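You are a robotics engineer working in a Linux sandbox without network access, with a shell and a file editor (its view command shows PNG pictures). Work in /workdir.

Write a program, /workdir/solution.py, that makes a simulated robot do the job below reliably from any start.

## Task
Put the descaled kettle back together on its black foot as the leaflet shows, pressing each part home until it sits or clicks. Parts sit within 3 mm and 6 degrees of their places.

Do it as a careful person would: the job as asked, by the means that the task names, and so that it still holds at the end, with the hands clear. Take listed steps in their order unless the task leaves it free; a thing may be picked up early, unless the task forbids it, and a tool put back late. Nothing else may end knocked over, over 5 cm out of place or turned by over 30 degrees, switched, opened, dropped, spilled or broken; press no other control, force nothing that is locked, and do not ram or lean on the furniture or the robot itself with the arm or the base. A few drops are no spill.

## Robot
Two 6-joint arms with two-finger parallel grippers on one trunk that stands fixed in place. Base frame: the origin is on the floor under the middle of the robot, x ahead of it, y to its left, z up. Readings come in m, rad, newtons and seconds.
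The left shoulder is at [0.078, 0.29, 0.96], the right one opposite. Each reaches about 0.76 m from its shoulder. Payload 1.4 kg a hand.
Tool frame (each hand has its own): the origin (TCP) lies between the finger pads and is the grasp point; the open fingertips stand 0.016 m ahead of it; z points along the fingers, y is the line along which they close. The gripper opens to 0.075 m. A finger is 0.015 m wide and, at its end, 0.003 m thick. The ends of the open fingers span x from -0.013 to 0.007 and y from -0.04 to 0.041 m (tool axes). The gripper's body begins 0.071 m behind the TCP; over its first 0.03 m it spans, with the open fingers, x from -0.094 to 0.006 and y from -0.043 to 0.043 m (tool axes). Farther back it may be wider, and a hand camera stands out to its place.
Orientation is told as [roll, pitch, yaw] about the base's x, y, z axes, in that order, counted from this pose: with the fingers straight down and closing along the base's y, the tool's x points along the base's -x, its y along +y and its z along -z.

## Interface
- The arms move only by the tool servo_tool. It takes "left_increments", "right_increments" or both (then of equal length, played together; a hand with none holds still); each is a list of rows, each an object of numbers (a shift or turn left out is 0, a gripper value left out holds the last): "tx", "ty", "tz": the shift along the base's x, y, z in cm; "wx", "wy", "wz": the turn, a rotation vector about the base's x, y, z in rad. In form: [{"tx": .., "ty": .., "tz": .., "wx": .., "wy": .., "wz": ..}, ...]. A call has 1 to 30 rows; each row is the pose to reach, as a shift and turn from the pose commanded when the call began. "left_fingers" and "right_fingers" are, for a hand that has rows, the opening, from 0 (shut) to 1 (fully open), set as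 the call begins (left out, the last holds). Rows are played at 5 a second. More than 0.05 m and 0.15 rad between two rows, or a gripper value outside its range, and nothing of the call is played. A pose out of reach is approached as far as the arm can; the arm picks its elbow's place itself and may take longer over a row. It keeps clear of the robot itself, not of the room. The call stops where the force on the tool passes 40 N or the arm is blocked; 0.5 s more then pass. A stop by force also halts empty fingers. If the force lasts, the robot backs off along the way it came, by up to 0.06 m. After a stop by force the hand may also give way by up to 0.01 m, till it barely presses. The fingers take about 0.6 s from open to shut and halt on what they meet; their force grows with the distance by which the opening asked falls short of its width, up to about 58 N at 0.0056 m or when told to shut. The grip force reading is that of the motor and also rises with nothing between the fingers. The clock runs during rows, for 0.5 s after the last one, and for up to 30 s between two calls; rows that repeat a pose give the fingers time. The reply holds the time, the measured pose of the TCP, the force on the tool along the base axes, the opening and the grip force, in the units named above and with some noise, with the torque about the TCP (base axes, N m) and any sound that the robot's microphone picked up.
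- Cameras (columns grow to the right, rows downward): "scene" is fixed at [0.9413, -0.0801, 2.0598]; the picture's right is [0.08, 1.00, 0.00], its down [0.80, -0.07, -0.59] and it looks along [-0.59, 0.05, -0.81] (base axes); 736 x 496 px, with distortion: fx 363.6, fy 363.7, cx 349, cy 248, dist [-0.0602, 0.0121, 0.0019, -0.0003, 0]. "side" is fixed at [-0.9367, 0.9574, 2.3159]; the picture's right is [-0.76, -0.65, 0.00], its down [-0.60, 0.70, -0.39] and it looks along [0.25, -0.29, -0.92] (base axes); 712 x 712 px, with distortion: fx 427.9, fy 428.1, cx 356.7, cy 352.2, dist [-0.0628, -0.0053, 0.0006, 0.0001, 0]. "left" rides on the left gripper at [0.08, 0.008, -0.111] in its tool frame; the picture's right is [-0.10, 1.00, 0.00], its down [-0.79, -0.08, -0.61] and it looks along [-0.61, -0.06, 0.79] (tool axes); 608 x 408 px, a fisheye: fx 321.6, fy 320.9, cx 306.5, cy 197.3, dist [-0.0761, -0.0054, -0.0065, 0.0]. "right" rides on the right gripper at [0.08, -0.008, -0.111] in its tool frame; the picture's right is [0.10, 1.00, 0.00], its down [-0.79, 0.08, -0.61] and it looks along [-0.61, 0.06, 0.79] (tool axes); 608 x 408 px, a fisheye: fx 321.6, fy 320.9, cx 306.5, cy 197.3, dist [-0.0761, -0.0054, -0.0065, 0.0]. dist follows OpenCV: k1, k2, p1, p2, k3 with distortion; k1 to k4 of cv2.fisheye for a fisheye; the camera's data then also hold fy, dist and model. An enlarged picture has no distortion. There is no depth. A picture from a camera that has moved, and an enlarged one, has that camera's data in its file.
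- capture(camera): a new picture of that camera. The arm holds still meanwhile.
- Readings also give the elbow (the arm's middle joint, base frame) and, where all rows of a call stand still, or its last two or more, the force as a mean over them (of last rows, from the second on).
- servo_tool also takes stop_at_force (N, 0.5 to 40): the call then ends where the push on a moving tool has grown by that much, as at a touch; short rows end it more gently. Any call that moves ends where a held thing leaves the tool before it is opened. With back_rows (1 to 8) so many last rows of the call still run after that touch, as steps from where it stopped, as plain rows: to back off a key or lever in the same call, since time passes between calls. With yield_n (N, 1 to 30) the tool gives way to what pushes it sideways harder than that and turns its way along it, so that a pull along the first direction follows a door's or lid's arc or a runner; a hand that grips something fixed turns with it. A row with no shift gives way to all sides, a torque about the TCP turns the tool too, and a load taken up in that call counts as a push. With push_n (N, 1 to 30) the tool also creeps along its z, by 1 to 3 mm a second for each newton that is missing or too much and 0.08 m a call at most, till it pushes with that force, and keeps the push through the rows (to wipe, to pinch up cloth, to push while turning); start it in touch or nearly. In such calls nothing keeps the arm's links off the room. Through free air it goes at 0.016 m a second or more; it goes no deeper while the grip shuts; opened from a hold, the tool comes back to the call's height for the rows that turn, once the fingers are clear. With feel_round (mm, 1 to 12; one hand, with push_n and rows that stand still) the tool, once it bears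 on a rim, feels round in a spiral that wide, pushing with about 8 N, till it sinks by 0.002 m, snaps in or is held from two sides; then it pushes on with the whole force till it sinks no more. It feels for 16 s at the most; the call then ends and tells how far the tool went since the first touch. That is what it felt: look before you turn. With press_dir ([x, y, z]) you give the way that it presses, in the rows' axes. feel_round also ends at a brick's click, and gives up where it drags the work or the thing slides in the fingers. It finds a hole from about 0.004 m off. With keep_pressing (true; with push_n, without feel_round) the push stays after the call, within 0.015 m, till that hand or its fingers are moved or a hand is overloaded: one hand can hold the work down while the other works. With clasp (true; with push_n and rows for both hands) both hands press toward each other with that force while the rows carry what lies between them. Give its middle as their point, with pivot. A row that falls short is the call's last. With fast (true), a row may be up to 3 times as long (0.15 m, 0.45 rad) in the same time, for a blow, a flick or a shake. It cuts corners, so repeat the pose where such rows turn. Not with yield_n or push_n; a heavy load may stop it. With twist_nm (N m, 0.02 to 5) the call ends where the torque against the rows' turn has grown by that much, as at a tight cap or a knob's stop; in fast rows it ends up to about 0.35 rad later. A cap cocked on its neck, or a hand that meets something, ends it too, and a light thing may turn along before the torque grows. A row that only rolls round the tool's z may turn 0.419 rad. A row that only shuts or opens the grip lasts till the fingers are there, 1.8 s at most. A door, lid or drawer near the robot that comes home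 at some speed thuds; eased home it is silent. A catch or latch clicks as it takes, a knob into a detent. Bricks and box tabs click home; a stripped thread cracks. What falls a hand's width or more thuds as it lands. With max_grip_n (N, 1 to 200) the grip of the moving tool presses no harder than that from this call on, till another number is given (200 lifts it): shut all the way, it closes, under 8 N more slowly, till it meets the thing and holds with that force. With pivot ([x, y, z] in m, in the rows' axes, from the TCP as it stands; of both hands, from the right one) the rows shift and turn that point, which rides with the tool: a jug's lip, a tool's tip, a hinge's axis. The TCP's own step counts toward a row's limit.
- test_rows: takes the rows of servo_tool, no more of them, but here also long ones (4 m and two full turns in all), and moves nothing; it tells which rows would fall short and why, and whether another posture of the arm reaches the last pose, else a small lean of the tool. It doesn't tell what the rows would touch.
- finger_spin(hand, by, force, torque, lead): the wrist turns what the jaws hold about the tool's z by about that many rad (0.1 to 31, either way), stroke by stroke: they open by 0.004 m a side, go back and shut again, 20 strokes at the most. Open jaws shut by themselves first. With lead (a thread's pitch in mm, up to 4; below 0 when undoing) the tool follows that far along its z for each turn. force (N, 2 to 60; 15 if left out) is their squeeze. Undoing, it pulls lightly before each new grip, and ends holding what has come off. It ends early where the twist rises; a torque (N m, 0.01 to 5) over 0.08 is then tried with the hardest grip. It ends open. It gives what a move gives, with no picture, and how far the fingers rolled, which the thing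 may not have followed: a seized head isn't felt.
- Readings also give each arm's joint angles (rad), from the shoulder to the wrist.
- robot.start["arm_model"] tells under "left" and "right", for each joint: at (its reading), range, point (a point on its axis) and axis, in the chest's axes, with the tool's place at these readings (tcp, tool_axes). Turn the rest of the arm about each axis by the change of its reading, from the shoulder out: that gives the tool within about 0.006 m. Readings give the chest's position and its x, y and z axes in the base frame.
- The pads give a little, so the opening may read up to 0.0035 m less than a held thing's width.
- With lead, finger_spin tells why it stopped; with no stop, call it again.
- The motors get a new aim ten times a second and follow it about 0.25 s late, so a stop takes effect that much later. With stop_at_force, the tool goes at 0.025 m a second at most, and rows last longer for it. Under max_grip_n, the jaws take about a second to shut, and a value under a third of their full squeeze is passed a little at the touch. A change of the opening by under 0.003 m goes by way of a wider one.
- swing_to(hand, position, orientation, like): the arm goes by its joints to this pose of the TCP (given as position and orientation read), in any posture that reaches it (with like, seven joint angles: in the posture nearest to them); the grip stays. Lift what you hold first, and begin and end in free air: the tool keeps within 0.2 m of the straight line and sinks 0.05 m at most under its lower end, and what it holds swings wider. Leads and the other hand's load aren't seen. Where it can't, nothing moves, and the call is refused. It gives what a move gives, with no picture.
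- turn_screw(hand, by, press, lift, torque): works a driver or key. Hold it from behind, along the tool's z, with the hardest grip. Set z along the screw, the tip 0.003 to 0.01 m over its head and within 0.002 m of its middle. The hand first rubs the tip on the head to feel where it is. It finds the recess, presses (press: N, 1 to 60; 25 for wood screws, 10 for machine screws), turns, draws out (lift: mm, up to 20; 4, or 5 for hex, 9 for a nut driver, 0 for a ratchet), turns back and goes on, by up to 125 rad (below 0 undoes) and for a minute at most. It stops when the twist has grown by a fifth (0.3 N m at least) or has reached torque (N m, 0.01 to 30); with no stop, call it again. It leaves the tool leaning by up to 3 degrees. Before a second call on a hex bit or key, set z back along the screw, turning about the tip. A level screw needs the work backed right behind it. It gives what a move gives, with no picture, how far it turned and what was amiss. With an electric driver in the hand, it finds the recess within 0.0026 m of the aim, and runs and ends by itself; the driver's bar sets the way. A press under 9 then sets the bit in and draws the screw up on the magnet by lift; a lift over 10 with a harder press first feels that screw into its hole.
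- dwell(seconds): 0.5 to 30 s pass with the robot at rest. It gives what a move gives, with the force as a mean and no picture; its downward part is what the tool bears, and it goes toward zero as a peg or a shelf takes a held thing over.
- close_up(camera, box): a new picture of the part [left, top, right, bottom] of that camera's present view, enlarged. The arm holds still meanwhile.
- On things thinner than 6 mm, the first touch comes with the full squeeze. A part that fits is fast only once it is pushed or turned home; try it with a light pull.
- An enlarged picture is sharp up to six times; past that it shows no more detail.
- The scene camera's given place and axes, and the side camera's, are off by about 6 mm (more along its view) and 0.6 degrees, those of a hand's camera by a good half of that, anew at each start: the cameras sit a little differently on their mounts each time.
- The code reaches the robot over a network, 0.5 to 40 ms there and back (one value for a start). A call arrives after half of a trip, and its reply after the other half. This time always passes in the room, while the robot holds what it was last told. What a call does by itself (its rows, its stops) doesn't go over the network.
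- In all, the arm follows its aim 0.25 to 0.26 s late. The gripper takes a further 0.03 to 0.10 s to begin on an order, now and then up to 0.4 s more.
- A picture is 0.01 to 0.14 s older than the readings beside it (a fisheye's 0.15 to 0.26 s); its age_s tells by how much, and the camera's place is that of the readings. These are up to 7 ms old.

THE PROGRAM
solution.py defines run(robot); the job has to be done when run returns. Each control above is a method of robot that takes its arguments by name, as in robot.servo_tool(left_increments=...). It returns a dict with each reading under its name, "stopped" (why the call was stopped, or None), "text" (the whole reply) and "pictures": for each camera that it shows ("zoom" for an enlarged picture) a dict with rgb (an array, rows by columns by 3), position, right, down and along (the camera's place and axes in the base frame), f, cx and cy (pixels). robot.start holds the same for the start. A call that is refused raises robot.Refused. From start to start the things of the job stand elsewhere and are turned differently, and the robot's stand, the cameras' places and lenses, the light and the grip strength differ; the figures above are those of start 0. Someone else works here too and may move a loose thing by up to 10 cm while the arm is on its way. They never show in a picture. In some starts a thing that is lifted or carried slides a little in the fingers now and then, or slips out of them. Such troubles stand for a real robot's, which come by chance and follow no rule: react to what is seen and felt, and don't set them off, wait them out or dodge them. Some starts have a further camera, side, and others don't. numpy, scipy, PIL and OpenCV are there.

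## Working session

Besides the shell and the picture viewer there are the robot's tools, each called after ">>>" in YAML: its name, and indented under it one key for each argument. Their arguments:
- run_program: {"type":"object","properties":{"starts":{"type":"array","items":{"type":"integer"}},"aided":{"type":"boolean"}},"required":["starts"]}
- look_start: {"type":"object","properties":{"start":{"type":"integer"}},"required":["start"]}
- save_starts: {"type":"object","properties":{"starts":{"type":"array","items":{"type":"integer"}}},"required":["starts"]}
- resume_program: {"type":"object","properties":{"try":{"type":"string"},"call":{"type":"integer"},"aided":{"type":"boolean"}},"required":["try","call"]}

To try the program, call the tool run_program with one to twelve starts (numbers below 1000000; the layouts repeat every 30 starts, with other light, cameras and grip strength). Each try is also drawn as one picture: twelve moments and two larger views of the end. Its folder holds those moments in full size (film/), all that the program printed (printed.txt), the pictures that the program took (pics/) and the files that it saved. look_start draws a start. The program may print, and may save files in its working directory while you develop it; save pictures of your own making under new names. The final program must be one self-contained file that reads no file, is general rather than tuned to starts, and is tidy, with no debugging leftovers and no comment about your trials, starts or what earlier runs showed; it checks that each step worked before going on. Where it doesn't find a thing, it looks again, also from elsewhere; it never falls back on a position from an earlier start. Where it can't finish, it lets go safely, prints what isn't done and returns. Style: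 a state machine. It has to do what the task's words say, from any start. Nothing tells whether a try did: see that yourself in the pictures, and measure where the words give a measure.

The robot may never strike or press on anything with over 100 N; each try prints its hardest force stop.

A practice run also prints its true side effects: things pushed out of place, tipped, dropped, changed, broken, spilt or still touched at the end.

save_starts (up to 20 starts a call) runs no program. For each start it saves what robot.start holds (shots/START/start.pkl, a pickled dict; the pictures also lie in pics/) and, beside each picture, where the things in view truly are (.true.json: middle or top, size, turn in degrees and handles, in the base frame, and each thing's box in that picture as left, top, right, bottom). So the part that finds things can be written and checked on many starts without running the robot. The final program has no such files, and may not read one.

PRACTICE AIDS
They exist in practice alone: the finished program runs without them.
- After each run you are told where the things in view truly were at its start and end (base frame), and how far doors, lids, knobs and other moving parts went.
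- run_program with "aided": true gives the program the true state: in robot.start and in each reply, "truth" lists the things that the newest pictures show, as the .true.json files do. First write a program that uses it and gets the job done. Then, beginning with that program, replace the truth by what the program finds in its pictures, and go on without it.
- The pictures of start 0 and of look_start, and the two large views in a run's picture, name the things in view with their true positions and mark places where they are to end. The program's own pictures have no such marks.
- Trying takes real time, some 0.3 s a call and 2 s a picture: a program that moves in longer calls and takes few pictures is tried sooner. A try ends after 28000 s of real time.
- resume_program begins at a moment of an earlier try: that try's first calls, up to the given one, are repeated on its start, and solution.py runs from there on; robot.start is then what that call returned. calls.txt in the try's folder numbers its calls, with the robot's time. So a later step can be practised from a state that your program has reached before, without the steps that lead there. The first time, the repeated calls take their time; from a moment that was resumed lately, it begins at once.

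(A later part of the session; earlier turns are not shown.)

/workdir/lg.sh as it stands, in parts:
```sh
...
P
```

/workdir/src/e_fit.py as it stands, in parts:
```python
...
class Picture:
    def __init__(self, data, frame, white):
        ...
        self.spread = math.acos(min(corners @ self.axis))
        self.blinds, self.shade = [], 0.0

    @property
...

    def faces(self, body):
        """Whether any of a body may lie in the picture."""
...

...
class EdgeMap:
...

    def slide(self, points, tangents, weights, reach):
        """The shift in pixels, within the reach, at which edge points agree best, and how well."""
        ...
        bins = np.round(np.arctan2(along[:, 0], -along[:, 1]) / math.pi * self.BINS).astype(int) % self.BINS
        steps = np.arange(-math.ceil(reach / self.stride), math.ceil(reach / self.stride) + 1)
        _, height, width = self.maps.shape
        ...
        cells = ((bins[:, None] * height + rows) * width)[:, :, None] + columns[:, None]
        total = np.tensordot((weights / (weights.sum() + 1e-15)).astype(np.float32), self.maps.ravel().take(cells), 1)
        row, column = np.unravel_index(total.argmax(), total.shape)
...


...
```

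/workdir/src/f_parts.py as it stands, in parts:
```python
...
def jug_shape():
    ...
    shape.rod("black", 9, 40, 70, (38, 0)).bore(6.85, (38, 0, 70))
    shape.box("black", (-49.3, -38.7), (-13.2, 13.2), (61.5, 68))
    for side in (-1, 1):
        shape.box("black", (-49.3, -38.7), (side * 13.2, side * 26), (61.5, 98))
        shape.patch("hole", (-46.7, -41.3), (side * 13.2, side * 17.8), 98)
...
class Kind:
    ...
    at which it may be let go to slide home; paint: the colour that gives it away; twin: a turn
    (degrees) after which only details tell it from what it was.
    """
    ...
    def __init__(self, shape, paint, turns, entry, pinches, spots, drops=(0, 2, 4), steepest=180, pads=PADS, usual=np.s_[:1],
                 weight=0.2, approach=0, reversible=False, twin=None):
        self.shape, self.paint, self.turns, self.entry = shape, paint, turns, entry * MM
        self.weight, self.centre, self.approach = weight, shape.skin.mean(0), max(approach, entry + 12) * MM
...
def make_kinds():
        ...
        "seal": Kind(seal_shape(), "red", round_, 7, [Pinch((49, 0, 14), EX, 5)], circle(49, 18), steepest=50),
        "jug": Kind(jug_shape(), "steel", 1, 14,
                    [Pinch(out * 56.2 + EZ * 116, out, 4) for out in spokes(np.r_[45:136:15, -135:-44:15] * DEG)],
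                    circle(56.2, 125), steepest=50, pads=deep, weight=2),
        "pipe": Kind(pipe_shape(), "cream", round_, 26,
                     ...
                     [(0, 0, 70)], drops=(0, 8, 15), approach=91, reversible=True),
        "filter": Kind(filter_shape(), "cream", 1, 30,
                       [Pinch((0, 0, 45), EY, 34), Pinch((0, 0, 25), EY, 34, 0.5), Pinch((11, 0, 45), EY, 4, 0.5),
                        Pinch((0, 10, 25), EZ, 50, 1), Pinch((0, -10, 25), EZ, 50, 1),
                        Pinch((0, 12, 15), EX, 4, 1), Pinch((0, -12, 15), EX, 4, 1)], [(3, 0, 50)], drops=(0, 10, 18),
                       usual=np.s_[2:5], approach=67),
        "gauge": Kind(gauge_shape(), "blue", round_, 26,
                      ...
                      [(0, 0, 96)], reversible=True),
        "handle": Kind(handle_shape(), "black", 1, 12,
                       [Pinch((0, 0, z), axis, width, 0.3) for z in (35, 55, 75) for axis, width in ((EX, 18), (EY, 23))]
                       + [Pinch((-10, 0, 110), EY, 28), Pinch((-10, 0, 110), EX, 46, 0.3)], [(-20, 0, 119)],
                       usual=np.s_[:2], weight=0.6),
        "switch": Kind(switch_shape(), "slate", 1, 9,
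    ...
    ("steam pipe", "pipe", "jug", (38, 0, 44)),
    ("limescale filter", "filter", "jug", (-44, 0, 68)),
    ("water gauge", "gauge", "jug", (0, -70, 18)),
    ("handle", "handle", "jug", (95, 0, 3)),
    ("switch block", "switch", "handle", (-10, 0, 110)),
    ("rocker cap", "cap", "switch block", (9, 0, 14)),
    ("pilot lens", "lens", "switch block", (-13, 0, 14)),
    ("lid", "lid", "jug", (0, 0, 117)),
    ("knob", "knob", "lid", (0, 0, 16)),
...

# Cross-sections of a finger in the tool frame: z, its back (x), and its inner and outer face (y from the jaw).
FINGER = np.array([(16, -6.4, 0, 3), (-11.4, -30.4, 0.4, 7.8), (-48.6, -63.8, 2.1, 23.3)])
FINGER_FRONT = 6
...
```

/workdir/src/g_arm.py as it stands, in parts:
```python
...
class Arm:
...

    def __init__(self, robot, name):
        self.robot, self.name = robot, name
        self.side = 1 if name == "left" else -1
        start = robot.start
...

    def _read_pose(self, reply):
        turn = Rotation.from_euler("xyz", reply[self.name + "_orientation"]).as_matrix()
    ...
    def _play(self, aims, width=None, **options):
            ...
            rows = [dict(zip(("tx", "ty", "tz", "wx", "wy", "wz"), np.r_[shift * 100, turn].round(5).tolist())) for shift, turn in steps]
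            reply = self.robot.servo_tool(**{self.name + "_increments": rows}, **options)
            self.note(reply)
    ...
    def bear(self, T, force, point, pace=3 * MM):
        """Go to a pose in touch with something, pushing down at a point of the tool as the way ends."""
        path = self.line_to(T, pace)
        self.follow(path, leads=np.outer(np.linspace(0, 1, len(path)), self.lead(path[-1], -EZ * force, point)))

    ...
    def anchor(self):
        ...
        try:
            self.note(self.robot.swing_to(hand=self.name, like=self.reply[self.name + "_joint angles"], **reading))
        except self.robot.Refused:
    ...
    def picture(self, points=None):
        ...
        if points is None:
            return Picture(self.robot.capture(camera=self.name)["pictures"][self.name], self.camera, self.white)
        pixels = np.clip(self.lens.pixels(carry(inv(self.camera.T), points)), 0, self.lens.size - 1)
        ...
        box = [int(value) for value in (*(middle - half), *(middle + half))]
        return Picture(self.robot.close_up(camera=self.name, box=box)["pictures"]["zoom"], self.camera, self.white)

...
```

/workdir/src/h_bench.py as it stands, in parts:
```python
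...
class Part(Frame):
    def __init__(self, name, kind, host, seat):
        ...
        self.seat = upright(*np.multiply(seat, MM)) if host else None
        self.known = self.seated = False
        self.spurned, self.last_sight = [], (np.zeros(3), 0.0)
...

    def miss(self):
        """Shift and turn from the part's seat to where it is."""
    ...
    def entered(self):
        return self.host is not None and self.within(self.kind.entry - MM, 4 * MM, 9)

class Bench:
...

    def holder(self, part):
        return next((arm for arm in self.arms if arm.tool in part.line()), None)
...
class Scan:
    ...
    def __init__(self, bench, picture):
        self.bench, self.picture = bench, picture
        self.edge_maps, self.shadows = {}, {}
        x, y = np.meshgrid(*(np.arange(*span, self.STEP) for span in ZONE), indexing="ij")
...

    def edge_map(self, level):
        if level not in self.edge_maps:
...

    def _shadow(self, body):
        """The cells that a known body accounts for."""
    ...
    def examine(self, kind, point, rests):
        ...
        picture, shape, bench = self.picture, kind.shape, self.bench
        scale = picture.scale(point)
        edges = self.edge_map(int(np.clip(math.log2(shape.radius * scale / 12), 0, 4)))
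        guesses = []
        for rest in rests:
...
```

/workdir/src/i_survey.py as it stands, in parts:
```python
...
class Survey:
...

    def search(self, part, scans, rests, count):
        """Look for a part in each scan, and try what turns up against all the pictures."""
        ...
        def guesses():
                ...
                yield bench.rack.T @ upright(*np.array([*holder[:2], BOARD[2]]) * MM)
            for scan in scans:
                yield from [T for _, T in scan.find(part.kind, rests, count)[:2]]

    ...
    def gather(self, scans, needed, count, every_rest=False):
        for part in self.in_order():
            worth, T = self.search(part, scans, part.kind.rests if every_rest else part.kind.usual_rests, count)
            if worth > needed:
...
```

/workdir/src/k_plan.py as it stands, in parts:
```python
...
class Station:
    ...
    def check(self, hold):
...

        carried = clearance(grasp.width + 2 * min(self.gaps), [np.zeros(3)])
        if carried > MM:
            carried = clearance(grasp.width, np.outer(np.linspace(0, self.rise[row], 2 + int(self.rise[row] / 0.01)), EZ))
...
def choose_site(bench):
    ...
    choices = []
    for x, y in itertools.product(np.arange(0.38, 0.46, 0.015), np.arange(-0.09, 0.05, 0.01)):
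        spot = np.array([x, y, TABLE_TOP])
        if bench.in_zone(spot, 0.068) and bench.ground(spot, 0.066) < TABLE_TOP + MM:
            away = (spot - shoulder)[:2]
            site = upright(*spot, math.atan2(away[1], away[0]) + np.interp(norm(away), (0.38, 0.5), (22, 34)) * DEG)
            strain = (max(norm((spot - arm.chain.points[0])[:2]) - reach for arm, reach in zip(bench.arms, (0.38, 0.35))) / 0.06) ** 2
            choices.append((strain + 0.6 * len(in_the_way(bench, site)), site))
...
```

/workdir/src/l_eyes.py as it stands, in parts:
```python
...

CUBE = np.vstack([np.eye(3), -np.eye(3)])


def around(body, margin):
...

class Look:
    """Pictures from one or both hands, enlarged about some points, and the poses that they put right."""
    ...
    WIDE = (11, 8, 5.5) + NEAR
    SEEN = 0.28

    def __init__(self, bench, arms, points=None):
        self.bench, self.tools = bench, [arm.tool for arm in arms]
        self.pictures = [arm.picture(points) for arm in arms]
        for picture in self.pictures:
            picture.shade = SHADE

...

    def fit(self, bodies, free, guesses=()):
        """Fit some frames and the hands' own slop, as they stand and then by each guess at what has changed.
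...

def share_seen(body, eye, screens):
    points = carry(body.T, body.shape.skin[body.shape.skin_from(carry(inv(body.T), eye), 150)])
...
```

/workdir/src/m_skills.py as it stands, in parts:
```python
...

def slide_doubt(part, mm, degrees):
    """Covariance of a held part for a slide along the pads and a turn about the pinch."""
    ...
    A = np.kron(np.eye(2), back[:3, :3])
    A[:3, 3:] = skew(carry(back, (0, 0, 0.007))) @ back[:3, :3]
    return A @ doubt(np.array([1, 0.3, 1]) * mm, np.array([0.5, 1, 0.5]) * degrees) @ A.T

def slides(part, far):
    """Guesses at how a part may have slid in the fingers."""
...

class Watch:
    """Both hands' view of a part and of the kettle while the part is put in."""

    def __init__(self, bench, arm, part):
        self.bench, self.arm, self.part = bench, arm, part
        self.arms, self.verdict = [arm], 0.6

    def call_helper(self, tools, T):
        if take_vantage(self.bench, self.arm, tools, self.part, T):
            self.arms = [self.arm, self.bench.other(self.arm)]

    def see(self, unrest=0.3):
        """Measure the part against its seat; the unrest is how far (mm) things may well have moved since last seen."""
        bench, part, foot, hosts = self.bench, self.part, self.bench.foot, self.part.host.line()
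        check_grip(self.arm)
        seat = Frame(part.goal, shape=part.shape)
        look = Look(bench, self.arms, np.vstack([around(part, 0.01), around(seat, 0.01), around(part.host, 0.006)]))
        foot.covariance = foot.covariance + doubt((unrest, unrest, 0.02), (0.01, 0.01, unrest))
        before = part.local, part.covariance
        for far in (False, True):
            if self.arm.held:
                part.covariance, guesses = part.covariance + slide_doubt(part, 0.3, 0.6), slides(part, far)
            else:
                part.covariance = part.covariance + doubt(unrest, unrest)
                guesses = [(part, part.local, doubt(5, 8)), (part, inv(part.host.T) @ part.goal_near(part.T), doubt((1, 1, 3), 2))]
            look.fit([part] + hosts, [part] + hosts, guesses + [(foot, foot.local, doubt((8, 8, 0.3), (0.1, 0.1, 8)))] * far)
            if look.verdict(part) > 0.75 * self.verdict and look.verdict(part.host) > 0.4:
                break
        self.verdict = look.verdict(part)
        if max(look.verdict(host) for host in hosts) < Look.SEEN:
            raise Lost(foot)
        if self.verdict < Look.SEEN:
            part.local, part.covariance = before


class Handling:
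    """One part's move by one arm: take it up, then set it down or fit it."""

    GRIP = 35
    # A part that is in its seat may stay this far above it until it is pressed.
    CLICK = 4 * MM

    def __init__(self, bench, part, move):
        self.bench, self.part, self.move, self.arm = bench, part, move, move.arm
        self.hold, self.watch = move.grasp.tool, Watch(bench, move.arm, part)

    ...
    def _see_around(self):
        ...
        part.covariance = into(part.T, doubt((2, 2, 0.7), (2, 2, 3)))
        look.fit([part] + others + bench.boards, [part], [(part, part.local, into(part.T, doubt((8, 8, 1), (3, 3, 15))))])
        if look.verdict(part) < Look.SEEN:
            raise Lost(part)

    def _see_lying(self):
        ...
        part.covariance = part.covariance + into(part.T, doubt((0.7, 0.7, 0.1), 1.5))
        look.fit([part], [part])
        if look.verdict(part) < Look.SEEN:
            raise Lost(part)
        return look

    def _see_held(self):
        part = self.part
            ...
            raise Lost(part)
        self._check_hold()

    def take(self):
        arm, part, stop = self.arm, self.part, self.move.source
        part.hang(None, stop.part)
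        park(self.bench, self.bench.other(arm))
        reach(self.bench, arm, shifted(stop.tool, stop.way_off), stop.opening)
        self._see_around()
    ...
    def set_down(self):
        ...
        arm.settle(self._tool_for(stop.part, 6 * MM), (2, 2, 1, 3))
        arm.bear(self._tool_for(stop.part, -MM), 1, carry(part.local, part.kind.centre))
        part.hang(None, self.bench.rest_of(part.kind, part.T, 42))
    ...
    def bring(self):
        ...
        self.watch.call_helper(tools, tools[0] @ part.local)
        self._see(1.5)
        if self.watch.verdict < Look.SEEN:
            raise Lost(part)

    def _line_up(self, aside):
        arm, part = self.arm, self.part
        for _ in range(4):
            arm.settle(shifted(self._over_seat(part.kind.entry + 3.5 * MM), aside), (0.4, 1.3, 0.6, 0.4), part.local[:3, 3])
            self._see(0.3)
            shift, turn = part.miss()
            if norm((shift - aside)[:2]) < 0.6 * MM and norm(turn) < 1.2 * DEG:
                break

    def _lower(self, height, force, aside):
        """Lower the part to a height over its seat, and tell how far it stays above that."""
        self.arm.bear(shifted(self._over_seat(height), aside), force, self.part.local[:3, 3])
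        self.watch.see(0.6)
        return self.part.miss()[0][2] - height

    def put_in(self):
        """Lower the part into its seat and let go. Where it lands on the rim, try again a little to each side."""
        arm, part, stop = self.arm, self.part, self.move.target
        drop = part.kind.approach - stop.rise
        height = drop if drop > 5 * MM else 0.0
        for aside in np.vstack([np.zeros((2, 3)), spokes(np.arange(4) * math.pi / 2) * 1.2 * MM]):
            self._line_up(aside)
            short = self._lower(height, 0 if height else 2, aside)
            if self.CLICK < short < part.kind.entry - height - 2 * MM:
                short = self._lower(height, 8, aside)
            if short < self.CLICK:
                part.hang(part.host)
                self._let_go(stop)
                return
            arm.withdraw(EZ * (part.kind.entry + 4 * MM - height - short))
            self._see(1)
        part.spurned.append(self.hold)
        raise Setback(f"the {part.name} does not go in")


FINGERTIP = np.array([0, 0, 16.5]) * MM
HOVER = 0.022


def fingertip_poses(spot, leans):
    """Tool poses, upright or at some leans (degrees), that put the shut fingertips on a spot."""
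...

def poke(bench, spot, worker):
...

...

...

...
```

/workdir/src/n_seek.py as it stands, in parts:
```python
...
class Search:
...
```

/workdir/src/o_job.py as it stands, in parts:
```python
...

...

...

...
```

View /tmp/a.png

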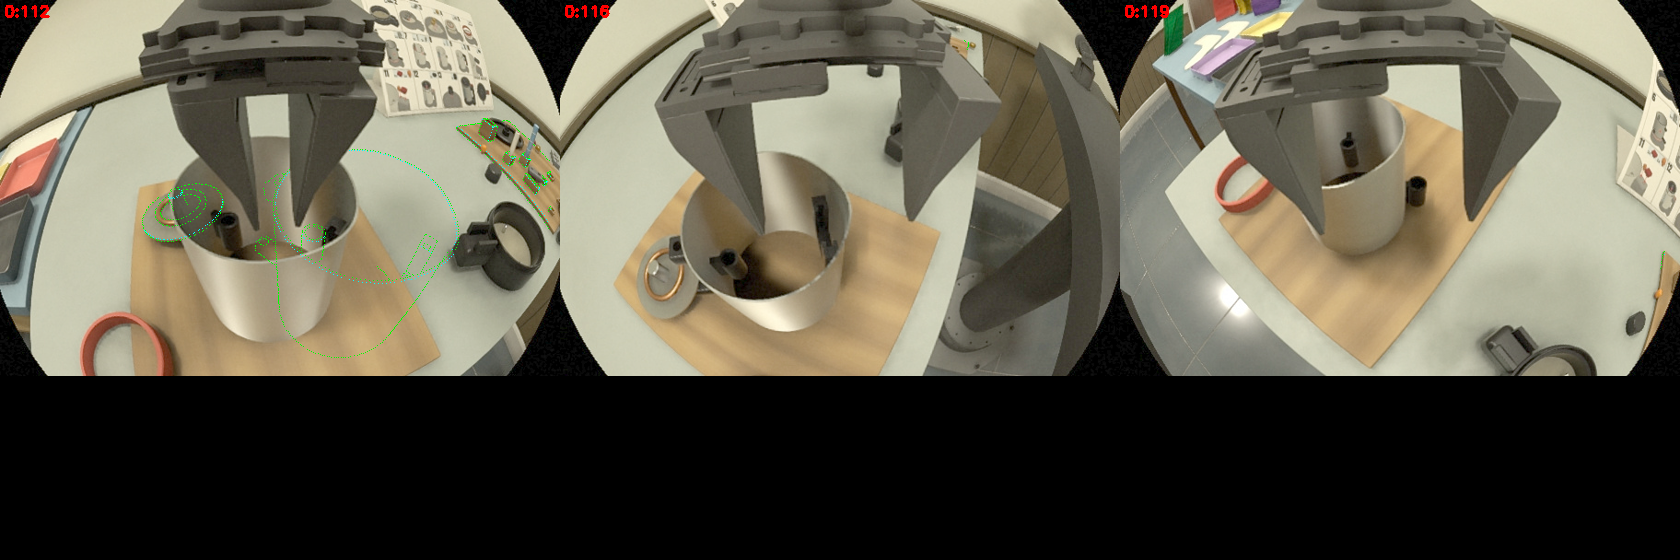

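```bash
cd /workdir && cat ed.py | head -20; sed -n 1,60p src/a_base.py | grep -n "import\|class" ; grep -h "heard" runs/020_start*/log.txt | sed 's/.*heard/heard/' | sort | uniq -c
cat > /tmp/e.py <<'E'
from ed import *
# ---- edge agreement in space
between('e', '    def slide(self, points', '        steps = np.arange(-math.ceil(reach', '''    def _directions(self, points, tangents, weights):
        pixels = self.picture.pixels(points)
        along = self.picture.pixels(points + tangents * 1e-5) - pixels
        weights = weights * np.linalg.norm(along, axis=1)
        bins = np.round(np.arctan2(along[:, 0], -along[:, 1]) / math.pi * self.BINS).astype(int) % self.BINS
        return pixels, bins, (weights / (weights.sum() + 1e-15)).astype(np.float32)

    def agreement(self, points, tangents, weights, shifts):
        """How well edge points agree after each of some shifts in space."""
        _, bins, weights = self._directions(points, tangents, weights)
        cells = np.round(self.picture.pixels(points + shifts[:, None]) / self.stride)
        columns, rows = np.moveaxis(np.clip(cells, 0, np.array(self.maps.shape[:0:-1]) - 1).astype(int), -1, 0)
        return self.maps[bins, rows, columns] @ weights

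    def slide(self, points, tangents, weights, reach):
        """The shift in pixels, within the reach, at which edge points agree best, and how well."""
        pixels, bins, weights = self._directions(points, tangents, weights)
''')
sub('e', "np.tensordot((weights / (weights.sum() + 1e-15)).astype(np.float32), self.maps", "np.tensordot(weights, self.maps")
sub('e', "        self.blinds, self.shade = [], 0.0\n", "        self.blinds, self.shade, self.edge_maps = [], 0.0, {}\n")
sub('e', '''    def faces(self, body):''', '''    def edges(self, point, detail):
        """The edge map whose cells are about as large as some detail at a point."""
        level = int(np.clip(math.log2(detail * self.scale(point)), 0, 4))
        if level not in self.edge_maps:
            self.edge_maps[level] = EdgeMap(self, level)
        return self.edge_maps[level]

    def faces(self, body):''')
between('h', '    def edge_map(self, level):', '    def _shadow(self, body):', '')
sub('h', "self.edge_maps, self.shadows = {}, {}", "self.shadows = {}")
sub('h', '''        scale = picture.scale(point)
        edges = self.edge_map(int(np.clip(math.log2(shape.radius * scale / 12), 0, 4)))
''', '''        scale, edges = picture.scale(point), picture.edges(point, shape.radius / 12)
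''')
# ---- Look
between('l', '    def fit(self, bodies, free, guesses=()):', 'def share_seen(', '''    def least_verdict(self, bodies):
        """The best verdict on any of some bodies, in the picture where that is worst; a picture that hides them has no say."""
        screens = self.bench.screens
        verdicts = [[verdict([picture], body, screens) for body in bodies if colour_score(picture, body, screens)[1] > 0.3]
                    for picture in self.pictures]
        return min([max(each) for each in verdicts if each], default=max(map(self.verdict, bodies)))

    @staticmethod
    def _adopt(belief):
        for frame, state in belief.items():
            frame.local, frame.covariance = state

    def _attempt(self, guess, reaches):
        self._adopt(guess)
        frames = list(self.before)
        priors = [blend(np.eye(4), frame.local, 0.75) if frame in self.tools else frame.local for frame in frames]
        matches, covariance = fit(self.pictures, self.bodies, self.bench.screens, frames, reaches, priors)
        worth = (score(matches) + score(matches, self.bodies[0])) / 2 - 0.04 * (reaches != self.NEAR)
        self.results.append((worth, {frame: (frame.local, covariance[6 * i:6 * i + 6, 6 * i:6 * i + 6]) for i, frame in enumerate(frames)}))
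        self._adopt(self.before)

    def fit(self, bodies, free, guesses=()):
        """Fit some frames and the hands' own slop, as they stand and then by each guess at what has changed.

        A guess gives frames other poses and covariances; it has to do clearly better to be believed.
        The frames keep what has been learnt of them.
        """
        self.bodies, self.results = bodies, []
        self.before = {frame: (frame.local, frame.covariance) for frame in free + self.tools}
        self._attempt({}, self.NEAR)
        self._attempt({}, self.WIDE)
        self.consider(guesses, self.WIDE[1:])

    def consider(self, guesses, reaches=WIDE[2:]):
        """Add further guesses to the last fit."""
        self._adopt(self.before)
        for guess in guesses:
            self._attempt(guess, reaches)
        self._adopt(max(self.results, key=lambda result: result[0])[1])

    def scout(self, frame, bodies, poses, axes):
        """Of some poses of a frame, each shifted a little along two axes, those where its bodies best suit each picture."""
        pitch = np.clip(bodies[0].shape.radius / 14, MM, 2.1 * MM)
        steps = np.arange(-round(self.CELL / 2 / pitch), round(self.CELL / 2 / pitch) + 1) * pitch
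        shifts = np.array(list(itertools.product(steps, steps))) @ axes
        screens = [screen for screen in self.bench.screens if frame not in screen.line()]
        for picture in self.pictures:
            finds = []
            for T in poses:
                there = Frame(T)
                moved = [Frame(inv(frame.T) @ body.T, there, shape=body.shape) for body in bodies]
                if picture.faces(moved[0]):
                    edges = picture.edges(moved[0].middle, 1.5 * pitch)
                    worths = edges.agreement(*outline_of(picture, moved, moved[:-1], 4 * edges.stride), shifts)
                    there.local = shifted(T, shifts[worths.argmax()])
                    colour, seen = colour_score(picture, moved[0], screens)
                    finds.append((worths.max() * (0.3 + 0.7 * colour) * min(1.0, 2 * seen), there.local))
            for _, T in sorted(finds, key=lambda find: -find[0])[:4 // len(self.pictures)]:
                yield frame.local @ inv(frame.T) @ T

    def shoves(self, frame, bodies, reach):
        """Guesses at where a thing that stands on the table may have been pushed to."""
        bench, steps = self.bench, np.arange(-reach, reach + MM, self.CELL)
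        others = [body for body in bench.lying if frame not in body.line()]
        shifts = np.array([shift for shift in itertools.product(steps, steps, [0]) if norm(shift) < reach + self.CELL / 2])
        shifts[:, 2] = bench.ground(frame.middle + shifts) - bench.ground(frame.middle)
        for T in self.scout(frame, bodies, [shifted(frame.T, shift) for shift in shifts], np.array([EX, EY])):
            if all(norm(carry(T, frame.shape.middle) - body.middle) > body.kind.girth for body in others):
                yield {frame: (T, into(T, doubt((4, 4, 1.5), (1, 1, 10))))}

    def slips(self, part):
        """Guesses at how a part may have slid in the fingers: along the pads, about the pinch, or along its own rim."""
        turns = [turned(part.local, EY * turn * DEG, PINCH) for turn in (0, -7, 7, -15, 15, -24, 24, -35, 35)]
        spins = [part.local @ upright(yaw=turn * DEG) for turn in (-5, 5, -10, 10, -16, 16) if part.kind.turns == 1]
        for local in self.scout(part, [part], part.parent.T @ np.array(turns + spins), part.parent.T[:3, ::2].T):
            yield {part: (local, slide_doubt(part, 3, 6))}


''')
sub('l', "    SEEN = 0.28\n", "    SEEN = 0.28\n    CELL = 0.025\n")
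sub('l', "        self.pictures = [arm.picture(points) for arm in arms]\n", "        self.pictures = [arm.picture(points) for arm in arms]\n        self.bodies, self.before, self.results = [], {}, []\n")
s=open('src/m_skills.py').read();sd=s[s.index('def slide_doubt'):s.index('def slides')]
between('m','def slide_doubt','class Watch','')
sub('l','class Look:',sd.replace('(0, 0, 0.007)','PINCH')+'class Look:')
sub('l','CUBE = np.vstack([np.eye(3), -np.eye(3)])\n','CUBE = np.vstack([np.eye(3), -np.eye(3)])\nPINCH = np.array([0, 0, 7]) * MM\n')
E
PYTHONPATH=. python3 /tmp/e.py; grep -n "outline_of" src/*.py
```

```text
def sub(f,a,b,n=1):
    import glob
    f=glob.glob('/workdir/src/%s_*.py'%f)[0]
    s=open(f).read(); assert s.count(a)==n,(f,a,s.count(a)); open(f,'w').write(s.replace(a,b))
def between(f,a,z,b):
    import glob
    f=glob.glob('/workdir/src/%s_*.py'%f)[0]
    s=open(f).read(); assert s.count(a)==1,(f,a,s.count(a)); i=s.index(a); j=s.index(z,i+1) if z else len(s); open(f,'w').write(s[:i]+b+s[j:])
1:import copy
2:import itertools
3:import math
4:from collections import Counter, namedtuple
5:from enum import Enum, auto
7:import cv2
8:import numpy as np
9:from scipy import linalg, ndimage
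10:from scipy.spatial import ConvexHull, cKDTree
11:from scipy.spatial.transform import Rotation
21:class Setback(Exception):
25:class Crowded(Setback):
29:class Missing(Setback):
33:class Lost(Setback):
      4 heard: pop
      1 heard: pop, snap, pop
     25 heard: snap
      3 heard: snap, pop
src/e_fit.py:288:def outline_of(picture, bodies, screens, spacing):
src/h_bench.py:246:                outline = outline_of(picture, [body], None, 2 * edges.stride)
src/i_survey.py:52:        outline = outline_of(picture, bodies, bodies, 6) if bodies else [()]
src/i_survey.py:136:                outline = outline_of(picture, arm.fingers, arm.hand, 4)
src/l_eyes.py:94:                    worths = edges.agreement(*outline_of(picture, moved, moved[:-1], 4 * edges.stride), shifts)
```

```bash
cd /workdir && cat > /tmp/e.py <<'E'
from ed import *
sub('l','moved, moved[:-1], 4','moved, moved, 4')
# ---- arm: sounds, vector pushes
sub('g','''    def __init__(self, robot, name):
        self.robot, self.name = robot, name
''','''    def __init__(self, robot, name):
        self.robot, self.name, self.heard = robot, name, Counter()
''')
sub('g','''    def _read_pose(self, reply):''','''    def _call(self, control, **arguments):
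        reply = getattr(self.robot, control)(**arguments)
        for sounds in re.findall("heard: (.*)", reply["text"]):
            self.heard.update(re.findall("[a-z]+", sounds))
        return reply

    def _read_pose(self, reply):''')
sub('g','self.robot.servo_tool(**{','self._call("servo_tool", **{')
sub('g','self.robot.swing_to(hand','self._call("swing_to", hand')
sub('g','self.robot.capture(camera','self._call("capture", camera')
sub('g','self.robot.close_up(camera','self._call("close_up", camera')
sub('a','import math\n','import math\nimport re\n')
sub('g','pushing down at a point of the tool as the way ends','pushing with a force at a point of the tool as the way ends')
sub('g','self.lead(path[-1], -EZ * force, point)','self.lead(path[-1], force, point)')
# ---- kinds
sub('f','''    (degrees) after which only details tell it from what it was.''','''    (degrees) after which only details tell it from what it was; askew: the tilt (degrees) that it goes in with.''')
sub('f','reversible=False, twin=None):','reversible=False, twin=None, askew=1.2):')
sub('f','self.shape, self.paint, self.turns, self.entry = shape, paint, turns, entry * MM','self.shape, self.paint, self.turns, self.entry, self.askew = shape, paint, turns, entry * MM, askew')
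sub('f','Kind(jug_shape(), "steel", 1, 14,','Kind(jug_shape(), "steel", 1, 11,')
sub('f','pads=deep, weight=2)','pads=deep, weight=2, approach=31, askew=0.8)')
sub('f','Kind(filter_shape(), "cream", 1, 30,','Kind(filter_shape(), "cream", 1, 36,')
sub('f','drops=(0, 10, 18),','drops=(0, 12, 22),')
sub('f','approach=67)','approach=73)')
sub('f','(-13.2, 13.2), (61.5, 68))','(-13.2, 13.2), (58, 62))')
sub('f','(side * 13.2, side * 26), (61.5, 98))','(side * 13.2, side * 26), (58, 98))')
sub('f','Kind(handle_shape(), "black", 1, 12,','Kind(handle_shape(), "black", 1, 11,')
sub('f','usual=np.s_[:2], weight=0.6)','usual=np.s_[:2], weight=0.6, askew=0.5)')
sub('f','(-44, 0, 68))','(-44, 0, 62))')
sub('f','(95, 0, 3))','(95, 0, 4))')
sub('f','(-10, 0, 110)),\n    ("rocker','(-9.4, 0, 110)),\n    ("rocker')
sub('f','(0, 0, 117))','(0, 0, 117.6))')
sub('f','''
# Cross-sections of a finger''','''CLICKING = "thermostat jug handle switch cap lens lid knob".split()

# Cross-sections of a finger''')
sub('h','self.within(self.kind.entry - MM, 4 * MM, 9)','self.within(max(0.7 * self.kind.entry, self.kind.entry - 4 * MM), 4 * MM, 9)')
sub('h','''    def holder(self, part):''','''    def heard(self, sound):
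        return sum(arm.heard[sound] for arm in self.arms)

    def holder(self, part):''')
# ---- skills
between('m','class Watch:','class Handling:','''class Watch:
    """Both hands' view of a part and of the kettle while the part is put in."""

    def __init__(self, bench, arm, part):
        self.bench, self.arm, self.part = bench, arm, part
        self.arms, self.support = [arm], np.ones(2)

    def call_helper(self, tools, T):
        if take_vantage(self.bench, self.arm, tools, self.part, T):
            self.arms = [self.arm, self.bench.other(self.arm)]

    def see(self, unrest):
        """Measure the part against its seat; the unrest is how far (mm) things may well have moved since last seen."""
        bench, part, foot, hosts = self.bench, self.part, self.bench.foot, self.part.host.line()
        check_grip(self.arm)
        seat = Frame(part.goal, shape=part.shape)
        look = Look(bench, self.arms, np.vstack([around(part, 0.012), around(seat, 0.012), around(part.host, 0.01)]))
        foot.covariance = foot.covariance + doubt((unrest, unrest, 0.02), (0.01, 0.01, unrest))
        jolted = {foot: (foot.local, doubt((3, 3, 0.3), (0.1, 0.1, 3)))}
        if self.arm.held:
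            part.covariance = part.covariance + slide_doubt(part, 0.3, 0.6)
            guesses = [{part: (part.local, slide_doubt(part, 4, 8))}]
        else:
            part.covariance = part.covariance + doubt(unrest, unrest)
            guesses = [{part: (part.local, doubt(5, 8))}, {part: (part.seat_near(), doubt((0.5, 0.5, 1), 1.5))}]
        look.fit([part] + hosts, [part] + hosts, [jolted | guess for guess in guesses])
        support = np.array([look.least_verdict([part]), look.least_verdict(hosts)])
        if (support < 0.8 * self.support).any():
            slips = (jolted | slip for slip in (look.slips(part) if self.arm.held else ()))
            look.consider(itertools.chain(slips, (guesses[-1] | shove for shove in look.shoves(foot, hosts, Look.CELL))))
            support = np.array([look.least_verdict([part]), look.least_verdict(hosts)])
        self.support = support
        if support[1] < Look.SEEN:
            raise Lost(foot)
        if look.verdict(part) < Look.SEEN:
            raise Lost(part)


''')
sub('m','''    GRIP = 35
    # A part that is in its seat may stay this far above it until it is pressed.
    CLICK = 4 * MM
''','''    GRIP = 35
    PUSHES = (3, 6)
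''')
sub('m','''        look.fit([part] + others + bench.boards, [part], [(part, part.local, into(part.T, doubt((8, 8, 1), (3, 3, 15))))])
        if look.verdict(part) < Look.SEEN:
            raise Lost(part)
''','''        before = part.T
        look.fit([part] + others + bench.boards, [part], [{part: (before, into(before, doubt((8, 8, 1), (3, 3, 15))))}])
        if look.verdict(part) < Survey.SURE:
            look.consider(look.shoves(part, [part], 0.1))
        if look.verdict(part) < np.interp(norm(gap(before, part.T)[0]), (0.008, 0.02), (Look.SEEN, 0.45)):
            part.local = before
            raise Lost(part)
''')
sub('m','''        look.fit([part], [part])
        if look.verdict(part) < Look.SEEN:
            raise Lost(part)
        return look
''','''        look.fit([part], [part])
        self.verdict = look.verdict(part)
        if self.verdict < Look.SEEN:
            raise Lost(part)
        return look
''')
sub('m','self.hold, self.watch = move.grasp.tool, Watch(bench, move.arm, part)','self.hold, self.watch, self.verdict = move.grasp.tool, Watch(bench, move.arm, part), 1.0')
between('m','        for far in (False, True):\n            look.fit([part], [part], slides','        self._check_hold()','''        look.fit([part], [part], [{part: (part.local, slide_doubt(part, 4, 8))}])
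        if look.verdict(part) < max(0.9 * self.verdict, 0.45):
            look.consider(look.slips(part))
        self.verdict = look.verdict(part)
        if self.verdict < Look.SEEN:
            raise Lost(part)
''')
sub('m','arm.bear(self._tool_for(stop.part, -MM), 1, carry','arm.bear(self._tool_for(stop.part, -MM), -EZ, carry')
sub('m','''        self._see(1.5)
        if self.watch.verdict < Look.SEEN:
            raise Lost(part)
''','''        self._see(1.5)
''')
between('m','    def _line_up(self, aside):','FINGERTIP = np','''    def _line_up(self, aside):
        arm, part, kind = self.arm, self.part, self.part.kind
        for _ in range(4):
            arm.settle(shifted(self._over_seat(kind.entry + 3.5 * MM), aside), (0.4, 1.3, kind.askew / 2, 0.4), part.local[:3, 3])
            self._see(0.3)
            shift, turn = part.miss()
            if norm((shift - aside)[:2]) < 0.6 * MM and norm(turn / (kind.askew, kind.askew, 1.2)) < DEG:
                break

    def _enter(self, lowest):
        """Lower the part gently into the mouth of its seat.

        Where it lands on the rim, try again, allowing for how it drifted, and in the end a little to each side.
        """
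        arm, part, drift = self.arm, self.part, np.zeros(3)
        for aside in np.vstack([np.zeros((3, 3)), spokes(np.arange(5) * 0.8 * math.pi) * 0.9 * MM]):
            self._line_up(aside - drift)
            arm.bear(shifted(self._over_seat(max(part.kind.entry - 7.5 * MM, lowest)), aside - drift), np.zeros(3), part.local[:3, 3])
            self.watch.see(0.6)
            shift = part.miss()[0]
            if part.entered:
                return
            drift = np.clip(drift + 0.6 * (shift - aside) * (1, 1, 0), -MM, MM)
            arm.withdraw(EZ * (part.kind.entry + 4 * MM - shift[2]))
            self._see(1)
        part.spurned.append(self.hold)
        raise Setback(f"the {part.name} does not go in")

    def put_in(self):
        """Bring the part into its seat, push it lightly if the hand can follow it that far, and let go."""
        bench, arm, part, stop = self.bench, self.arm, self.part, self.move.target
        drop = part.kind.approach - stop.rise
        lowest = drop if drop > 5 * MM else 0.0
        self._enter(lowest)
        for force in () if lowest else self.PUSHES:
            if not (part.pushed and has_clicked(bench, part)):
                arm.bear(self._over_seat(0), push_at(bench, part.goal[:3, 3], force), part.local[:3, 3])
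                part.pushed = True
        arm.bear(self._over_seat(lowest), np.zeros(3), part.local[:3, 3])
        shift = part.miss()[0]
        part.hang(part.host, shifted(part.goal_near(part.T), EZ * max(shift[2], 0)))
        self._let_go(stop)


''')
sub('m','class Watch:','''def has_clicked(bench, part):
    """Whether a part has no catch, or as many have been heard to take, and not to give way, as there are with its own."""
    catches = sum(each.kind.name in CLICKING for each in bench.parts if each.seated or each is part)
    return part.kind.name not in CLICKING or bench.heard("snap") - bench.heard("pop") >= catches


def push_at(bench, point, force):
    """A push down on a point of the kettle; beyond the foot's edge it leans inward, so as not to tip the kettle."""
    out = (point - bench.foot.T[:3, 3]) * (1, 1, 0)
    return -force * (EZ + unit(out) * np.interp(norm(out), (0.057, 0.085), (0, 0.2)))


class Watch:''')
sub('h','self.known = self.seated = False','self.known = self.pushed = self.seated = False')
between('m','def poke(bench, spot, worker):','def hover(','''def pokes(bench, arm, spot, partner, shunned=np.zeros(3)):
    """Tool poses and postures in which an arm can press on a spot, best first; the hand keeps back from one side."""
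    tools = fingertip_poses(spot, (12, 25))
    joints, margins = arm.solve(shifted(tools, EZ * 6 * MM))
    room = Room(bench, arm, partner=[partner])
    costs = 0.4 * np.linalg.norm(joints - arm.q, axis=1) + 12 * (1 + tools[:, 2, 2]) + 2 * np.exp(-margins / 0.15)
    for i in np.argsort(costs + 40 * (carry_each(tools, ROUGH_HAND[:, :3]) @ shunned).max(1)):
        if margins[i] > 0.07 and room.clearance(joints[i], hand_balls(0.0)) > 3 * MM:
            yield tools[i], joints[i]


''')
between('m','def press(bench, worker, part, spot, force):','def nudge(','''def push_down(bench, arm, T, depth, force):
    arm.settle(shifted(T, EZ * 5 * MM), (1, 2, 3, 3), FINGERTIP)
    arm.bear(shifted(T, -EZ * depth), push_at(bench, carry(T, FINGERTIP), force), FINGERTIP)


@contextmanager
def steadied(bench, spot):
    """Hold the kettle's other side down, if a push on a spot would tip it; gives the arms that are free to push."""
    out = (spot - bench.foot.T[:3, 3]) * (1, 1, 0)
    worker, helper = sorted(bench.arms, key=lambda arm: -arm.side * out[1])
    if norm(out) > 0.06:
        top = [part for part in bench.parts if part.seated and part.kind.name in ("jug", "lid", "knob")][-1]
        rest = min(carry(top.T, top.kind.spots), key=lambda rest: rest @ (unit(out) - 0.2 * helper.side * EY))
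        for T, q in itertools.islice(pokes(bench, helper, rest, worker.parked, unit(out)), 6):
            if any(pokes(bench, worker, spot, q)):
                relative = inv(top.T) @ T
                hover(bench, helper, T)
                Look(bench, [helper], around(top, 0.012)).fit(top.line(), [bench.foot])
                try:
                    push_down(bench, helper, top.T @ relative, 0.0, 7)
                    yield [worker]
                finally:
                    helper.withdraw(EZ * HOVER)
                return
    yield bench.arms


class Pressing:
    """Presses a part that stands in its seat home with the shut fingertips."""

    FORCES = (8, 12, 17)

    def __init__(self, bench, part, watch):
        self.bench, self.part, self.watch = bench, part, watch

    def _see(self):
        self.watch.see(1.5)
        if not self.part.entered:
            raise Setback(f"the {self.part.name} is not in its seat")

    @property
    def sits(self):
        part = self.part
        return part.pushed and has_clicked(self.bench, part) and part.within(1.0 * MM + MM * (part.kind.name in CLICKING), 2 * MM, 3.5)

    def _press(self, arms, spot, force):
        bench, part = self.bench, self.part
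        point = carry(part.T, spot)
        for arm in sorted(arms, key=lambda arm: norm(arm.tool.T[:3, 3] - point)):
            other = bench.other(arm)
            for T, _ in pokes(bench, arm, point, other.parked if other in arms else other.q):
                if arm.distance(arm.q, arm.solve(shifted(T, EZ * HOVER))[0]) > 8 * MM or not self.watch:
                    hover(bench, arm, T)
                    self.watch = Watch(bench, arm, part)
                    self._see()
                T = shifted(T, carry(part.T, spot) - point)
                push_down(bench, arm, T, np.clip(part.miss()[0][2], 0, 0.02), force)
                arm.withdraw(EZ * (T[2, 3] + HOVER - arm.tool.T[2, 3]))
                return
        raise Setback("no fingertip can reach the place to press")

    def run(self):
        part = self.part
        if self.watch:
            self._see()
            if self.sits:
                return
        with steadied(self.bench, carry(part.T, part.kind.spots[0])) as arms:
            for force in self.FORCES:
                spots = sorted(part.kind.spots, key=lambda spot: -carry(part.T, spot)[2])
                for spot in spots[::max(len(spots) - 1, 1)]:
                    self._press(arms, spot, force)
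                part.pushed = True
                self._see()
                if self.sits:
                    return


''')
sub('m','arm.bear(arm.pose_at(path[-1]), 0, FINGERTIP','arm.bear(arm.pose_at(path[-1]), np.zeros(3), FINGERTIP')
sub('m','''        part.hang(None, stop.part)
        park(''','''        part.hang(None, stop.part)
        part.pushed = False
        park(''')
sub('h','''    def miss(self):''','''    def seat_near(self):
        """The same for where the part is, in its host's frame."""
        return inv(self.host.T) @ self.goal_near(self.T)

    def miss(self):''')
# ---- job
between('o','    def _see_entered(self, part):','    def nudge(self):','''    def press(self):
        bench, part = self.bench, self.bench.due
        part.hang(part.host)
        Pressing(bench, part, self.watch).run()
        if not part.within(*self.HOME):
            raise Setback(f"the {part.name} does not go home")
        part.seated = True
        part.local, part.covariance = blend(part.seat_near(), part.local, 0.5), doubt(0.5, (0.5, 0.5, 2))
        return State.CHOOSE

''')
sub('o','    FORCES = (10, 16, 24)\n','')
sub('o','HOME = (2.2 * MM, 2.5 * MM, 5)','HOME = (2.5 * MM, 2.5 * MM, 5)')
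# ---- site, grasps, search
sub('k','''np.arange(-0.09, 0.05, 0.01)):
        spot = np.array([x, y, TABLE_TOP])
        if bench.in_zone(spot, 0.068) and bench.ground(spot, 0.066) < TABLE_TOP + MM:
            away = (spot - shoulder)[:2]
            site = upright(*spot, math.atan2(away[1], away[0]) + np.interp(norm(away), (0.38, 0.5), (22, 34)) * DEG)
''','''np.arange(-0.13, 0.08, 0.01)):
        spot = np.array([x, y, TABLE_TOP])
        away = (spot - shoulder)[:2]
        site = upright(*spot, math.atan2(away[1], away[0]) + np.interp(norm(away), (0.38, 0.5), (22, 34)) * DEG)
        if bench.in_zone(spot, 0.068) and bench.ground(carry(site, bench.foot.shape.skin), 0.012).max() < TABLE_TOP + MM:
''')
sub('o','''            self.bench.foot.seated = norm(shift) < 0.01 and norm(turn) < 4 * DEG''','''            self.bench.foot.seated = norm(shift) < 7 * MM and norm(turn) < 4 * DEG''')
sub('k','''        carried = clearance(grasp.width + 2 * min(self.gaps), [np.zeros(3)])
''','''        closes = own_clearance(grasp.width + 4 * MM, [tool[:3, 2] * MM]) > 0
        carried = closes and clearance(grasp.width + 2 * min(self.gaps), [np.zeros(3)])
''')
sub('n','if not part.seated and apart.min() > part.shape.radius:','if not part.seated and apart.min() > part.shape.radius and colour_score(picture, part, bench.fixtures)[1] > 0.85:')
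E
PYTHONPATH=. python3 /tmp/e.py; python3 --version; sed -n 1,66p src/i_survey.py | tail -28; grep -n "def search" -B62 src/i_survey.py | sed -n 1,14p
```

```text
Python 3.13.15

    def expect(self, joints):
        """The camera's pose by the present values, and how it changes with them."""
        T = self.camera(joints, self.values)
        return T, np.array([offset(T, self.camera(joints, self.values + step)) for step in np.eye(len(self.values)) * 1e-4]).T / 1e-4

    def add(self, picture, joints, bodies):
        """Find where a picture was taken from, going by bodies whose places are known."""
        T, A = self.expect(joints)
        camera = picture.frame
        camera.local, camera.covariance = T, A @ self.covariance @ A.T + doubt(3, 0.5)
        sizes = np.sqrt(np.diag(camera.covariance))
        bodies, edges, guesses = [body for body in bodies if picture.faces(body)], EdgeMap(picture, 1), []
        outline = outline_of(picture, bodies, bodies, 6) if bodies else [()]
        if len(outline[0]) < 60:
            return False
        for roll in np.arange(-round(sizes[5] / 0.009), round(sizes[5] / 0.009) + 1) * 0.025:
            camera.local = nudged(T, np.r_[0, 0, 0, 0, 0, roll])
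            shift, worth = edges.slide(*outline, 3 * picture.lens.focal[0] * math.hypot(sizes[3:5].max(), sizes[:2].max() / 0.25))
            middle = picture.pixels(outline[0]).mean(0)
            guesses.append((worth, turned(camera.T, swing(picture.rays(middle + shift), picture.rays(middle)), picture.eye)))
        camera.local = max(guesses, key=lambda guess: guess[0])[1]
        matches, _ = fit([picture], bodies, bodies, [camera], (9, 6, 4, 2.5), [T], 8)
        if score(matches) < 0.28:
            return False
        gain = self.covariance @ A.T @ np.linalg.inv(camera.covariance)
        self.values, self.covariance = self.values + gain @ offset(T, camera.T), self.covariance - gain @ A @ self.covariance
        self.views.append((picture, joints))
102-        """A picture of the whole work zone from the fixed camera, enlarged to so many pixels to the millimetre."""
103-        robot = self.bench.robot
104-        lens = Lens(robot.start["pictures"]["scene"])
105-        zone = np.array(list(itertools.product(*(np.arange(*span, 0.03) for span in ZONE), (TABLE_TOP, TABLE_TOP + 0.1))))
106-        pixels = np.clip(lens.pixels(carry(inv(self.scene.T), zone)), 0, lens.size - 1)
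107-        size = lens.size / np.clip(detail / MM * norm(self.scene.T[:3, 3] - zone.mean(0)) / lens.focal[0], 1.2, 6)
108-        tiles = []
109-        for cell in np.unique((pixels - pixels.min(0)) // (size - 8), axis=0):
110-            low = np.clip(pixels.min(0) + cell * (size - 8) - 4, 0, lens.size - 1 - size)
111-            tiles.append(robot.close_up(camera="scene", box=[int(value) for value in (*low, *(low + size))])["pictures"]["zoom"])
112-        picture = Picture(stitch(tiles), self.scene, np.ones(3))
113-        picture.white = table_colour([picture])
114-        return still(picture, [piece for arm in self.bench.arms for piece in arm.hand])
115-
```

```bash
cd /workdir && cat > /tmp/e.py <<'E'
from ed import *
sub('a','from enum import','from contextlib import contextmanager\nfrom enum import')
sub('m','''            if not (part.pushed and has_clicked(bench, part)):
                arm.bear(self._over_seat(0), push_at(bench, part.goal[:3, 3], force), part.local[:3, 3])
                part.pushed = True
''','''            arm.bear(self._over_seat(0), push_at(bench, part.goal[:3, 3], force), part.local[:3, 3])
            part.pushed = True
            if part.kind.name in CLICKING and has_clicked(bench, part):
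                break
''')
sub('m','if arm.distance(arm.q, arm.solve(shifted(T, EZ * HOVER))[0]) > 8 * MM or not self.watch:','if not self.watch or arm.width > EMPTY or arm.distance(arm.q, arm.solve(shifted(T, EZ * HOVER))[0]) > 8 * MM:')
sub('i','''    def search(self, part, scans, rests, count):''','''    def search(self, part, scans, count, every_rest):''')
sub('i','''            for scan in scans:
                yield from''','''            for rests, scan in itertools.product([part.kind.usual_rests] + [part.kind.rests] * every_rest, scans):
                yield from''')
sub('i','self.search(part, scans, part.kind.rests if every_rest else part.kind.usual_rests, count)','self.search(part, scans, count, every_rest)')
sub('y','''def bear(a, T, f, *x, **k):
    _bear(a, T, f, *x, **k); print('  bear %.0f: Fz %.1f short %s' % (f,''','''def bear(a, T, f, *x, **k):
    _bear(a, T, f, *x, **k); print('  bear %.0f: Fz %.1f short %s' % (abs(f[2]),''')
E
PYTHONPATH=. python3 /tmp/e.py; grep -n "SURE\b.*=\|EMPTY =" src/[ai]_*.py | head -3; python3 - <<'E'
import pickle,glob,numpy as np
for s in range(10):
    last={}
    for f in sorted(glob.glob(f'/workdir/runs/020_start{s}/look_*.pkl')):
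        D=pickle.load(open(f,'rb'));held={a[2] for a in D['after'][1]}
        for k,v in D['truth'].items():
            if k in last and k!='thermostat' and np.linalg.norm(np.subtract(v['centre'],last[k]['centre']))>.012 and abs(v['centre'][2]-last[k]['centre'][2])<.002 and held=={None} and lh=={None}: print(s,f[-8:-4],k,last[k]['centre'],v['centre'],last[k]['yaw'],v['yaw'])
            last[k]=v
        lh=held
E
```

```text
src/a_base.py:20:WIDEST, EMPTY = 0.075, 0.0015
src/i_survey.py:95:    SURE, LIKELY = 0.52, 0.42
0 0174 steel jug [0.505, 0.281, 0.81] [0.49, 0.266, 0.81] 37.0 47.0
5 0219 limescale filter [0.611, -0.15, 0.744] [0.571, -0.15, 0.744] -68.0 -74.0
5 0232 limescale filter [0.571, -0.15, 0.744] [0.534, -0.154, 0.744] -74.0 -105.0
```

```bash
cd /workdir && python3 - <<'E'
import pickle,glob,numpy as np
last=None
for f in sorted(glob.glob(f'/workdir/runs/020_start0/look_*.pkl'))[:22]:
    D=pickle.load(open(f,'rb'));v=D['truth'].get('steel jug');x=(v['centre'],v['yaw'])
    if x!=last: print(f[-8:-4],x,D['after'][0]['jug'][0]['local'][:3,3].round(3))
    last=x
import sys;sys.path.insert(0,'.')
from tools import truth
print([t for t in (truth(0).values() if isinstance(truth(0),dict) else truth(0)) if 'jug' in str(t)])
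E
sh lg.sh 020_start0 140 200 | grep -v "^  table\|^==" | cut -c1-130 | tail -14
```

```text
0058 ([0.509, 0.272, 0.81], 33.0) [0.445 0.22  0.748]
0070 ([0.505, 0.281, 0.81], 37.0) [0.445 0.22  0.748]
0174 ([0.49, 0.266, 0.81], 47.0) [0.484 0.274 0.876]
[{'name': 'steel jug', 'centre': [0.467, 0.225, 0.81], 'size': [0.163, 0.138, 0.125], 'yaw': 32.0, 'tilt': 0, 'foot_top_z': [0.748, 0.873], 'box': [326, 115, 446, 258]}]
  look 161 .76 .49 .81 .80 .47 free d [.6 .2 -.1] [-.1 -.2 .0] F -2.0
  look 166 .00 .68 .00 .20 .00 .00 .00 .00 .00 .00 .00 .00 .90 .00 .00 .00 .00 .00 free d [0 0 .0] [0 0 .0] F 1.7
  bear 0: Fz -1.0 short [3.2 3.7 -.4]
  look 174 .64 .76 .73 .69 .65 .60 .00 .42 .29 .26 .66 .71 .88 .50 .94 .61 .00 free d [0 0 .0] [0 0 .0] F -1.5
  look 174 .32 free d [.3 -.1 3.8] [-1.6 1.4 -1.3] F -1.5
  look 177 .00 .94 .00 .00 .00 .00 .00 .00 .00 .00 .51 .85 .00 .00 .00 .00 .00 free d [0 0 .0] [0 0 .0] F -.2
  look 177 .00 free d [0 0 .0] [0 0 .0] F -.2
  search jug 2 .18 (array([.48, .17, .85]), array([-.96, -.25, -.14])) call 177
  search jug 1 .74 (array([.47, .25, .75]), array([., ., 1.])) call 189
jug l0.4[10/7 10/4] pinch [ 39.74  39.74 116.  ] pad [-6.  .  2.] from [.47 .25 .75] to [ .4  02  .78] rise 26 call 191
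  look 193 .67 .91 .48 .75 free d [-3.1 4.5 -4.6] [-.2 -.1 -.3] F -.7
!! 193 the jug lies otherwise than was thought < take take
jug l0.4[10/7 10/4] pinch [ 39.74  39.74 116.  ] pad [-6.  .  2.] from [.47 .26 .75] to [ .4  02  .78] rise 26 call 196
  look 198 .68 .92 .48 .75 free d [.3 0 -.5] [0 0 0] F -.5
```

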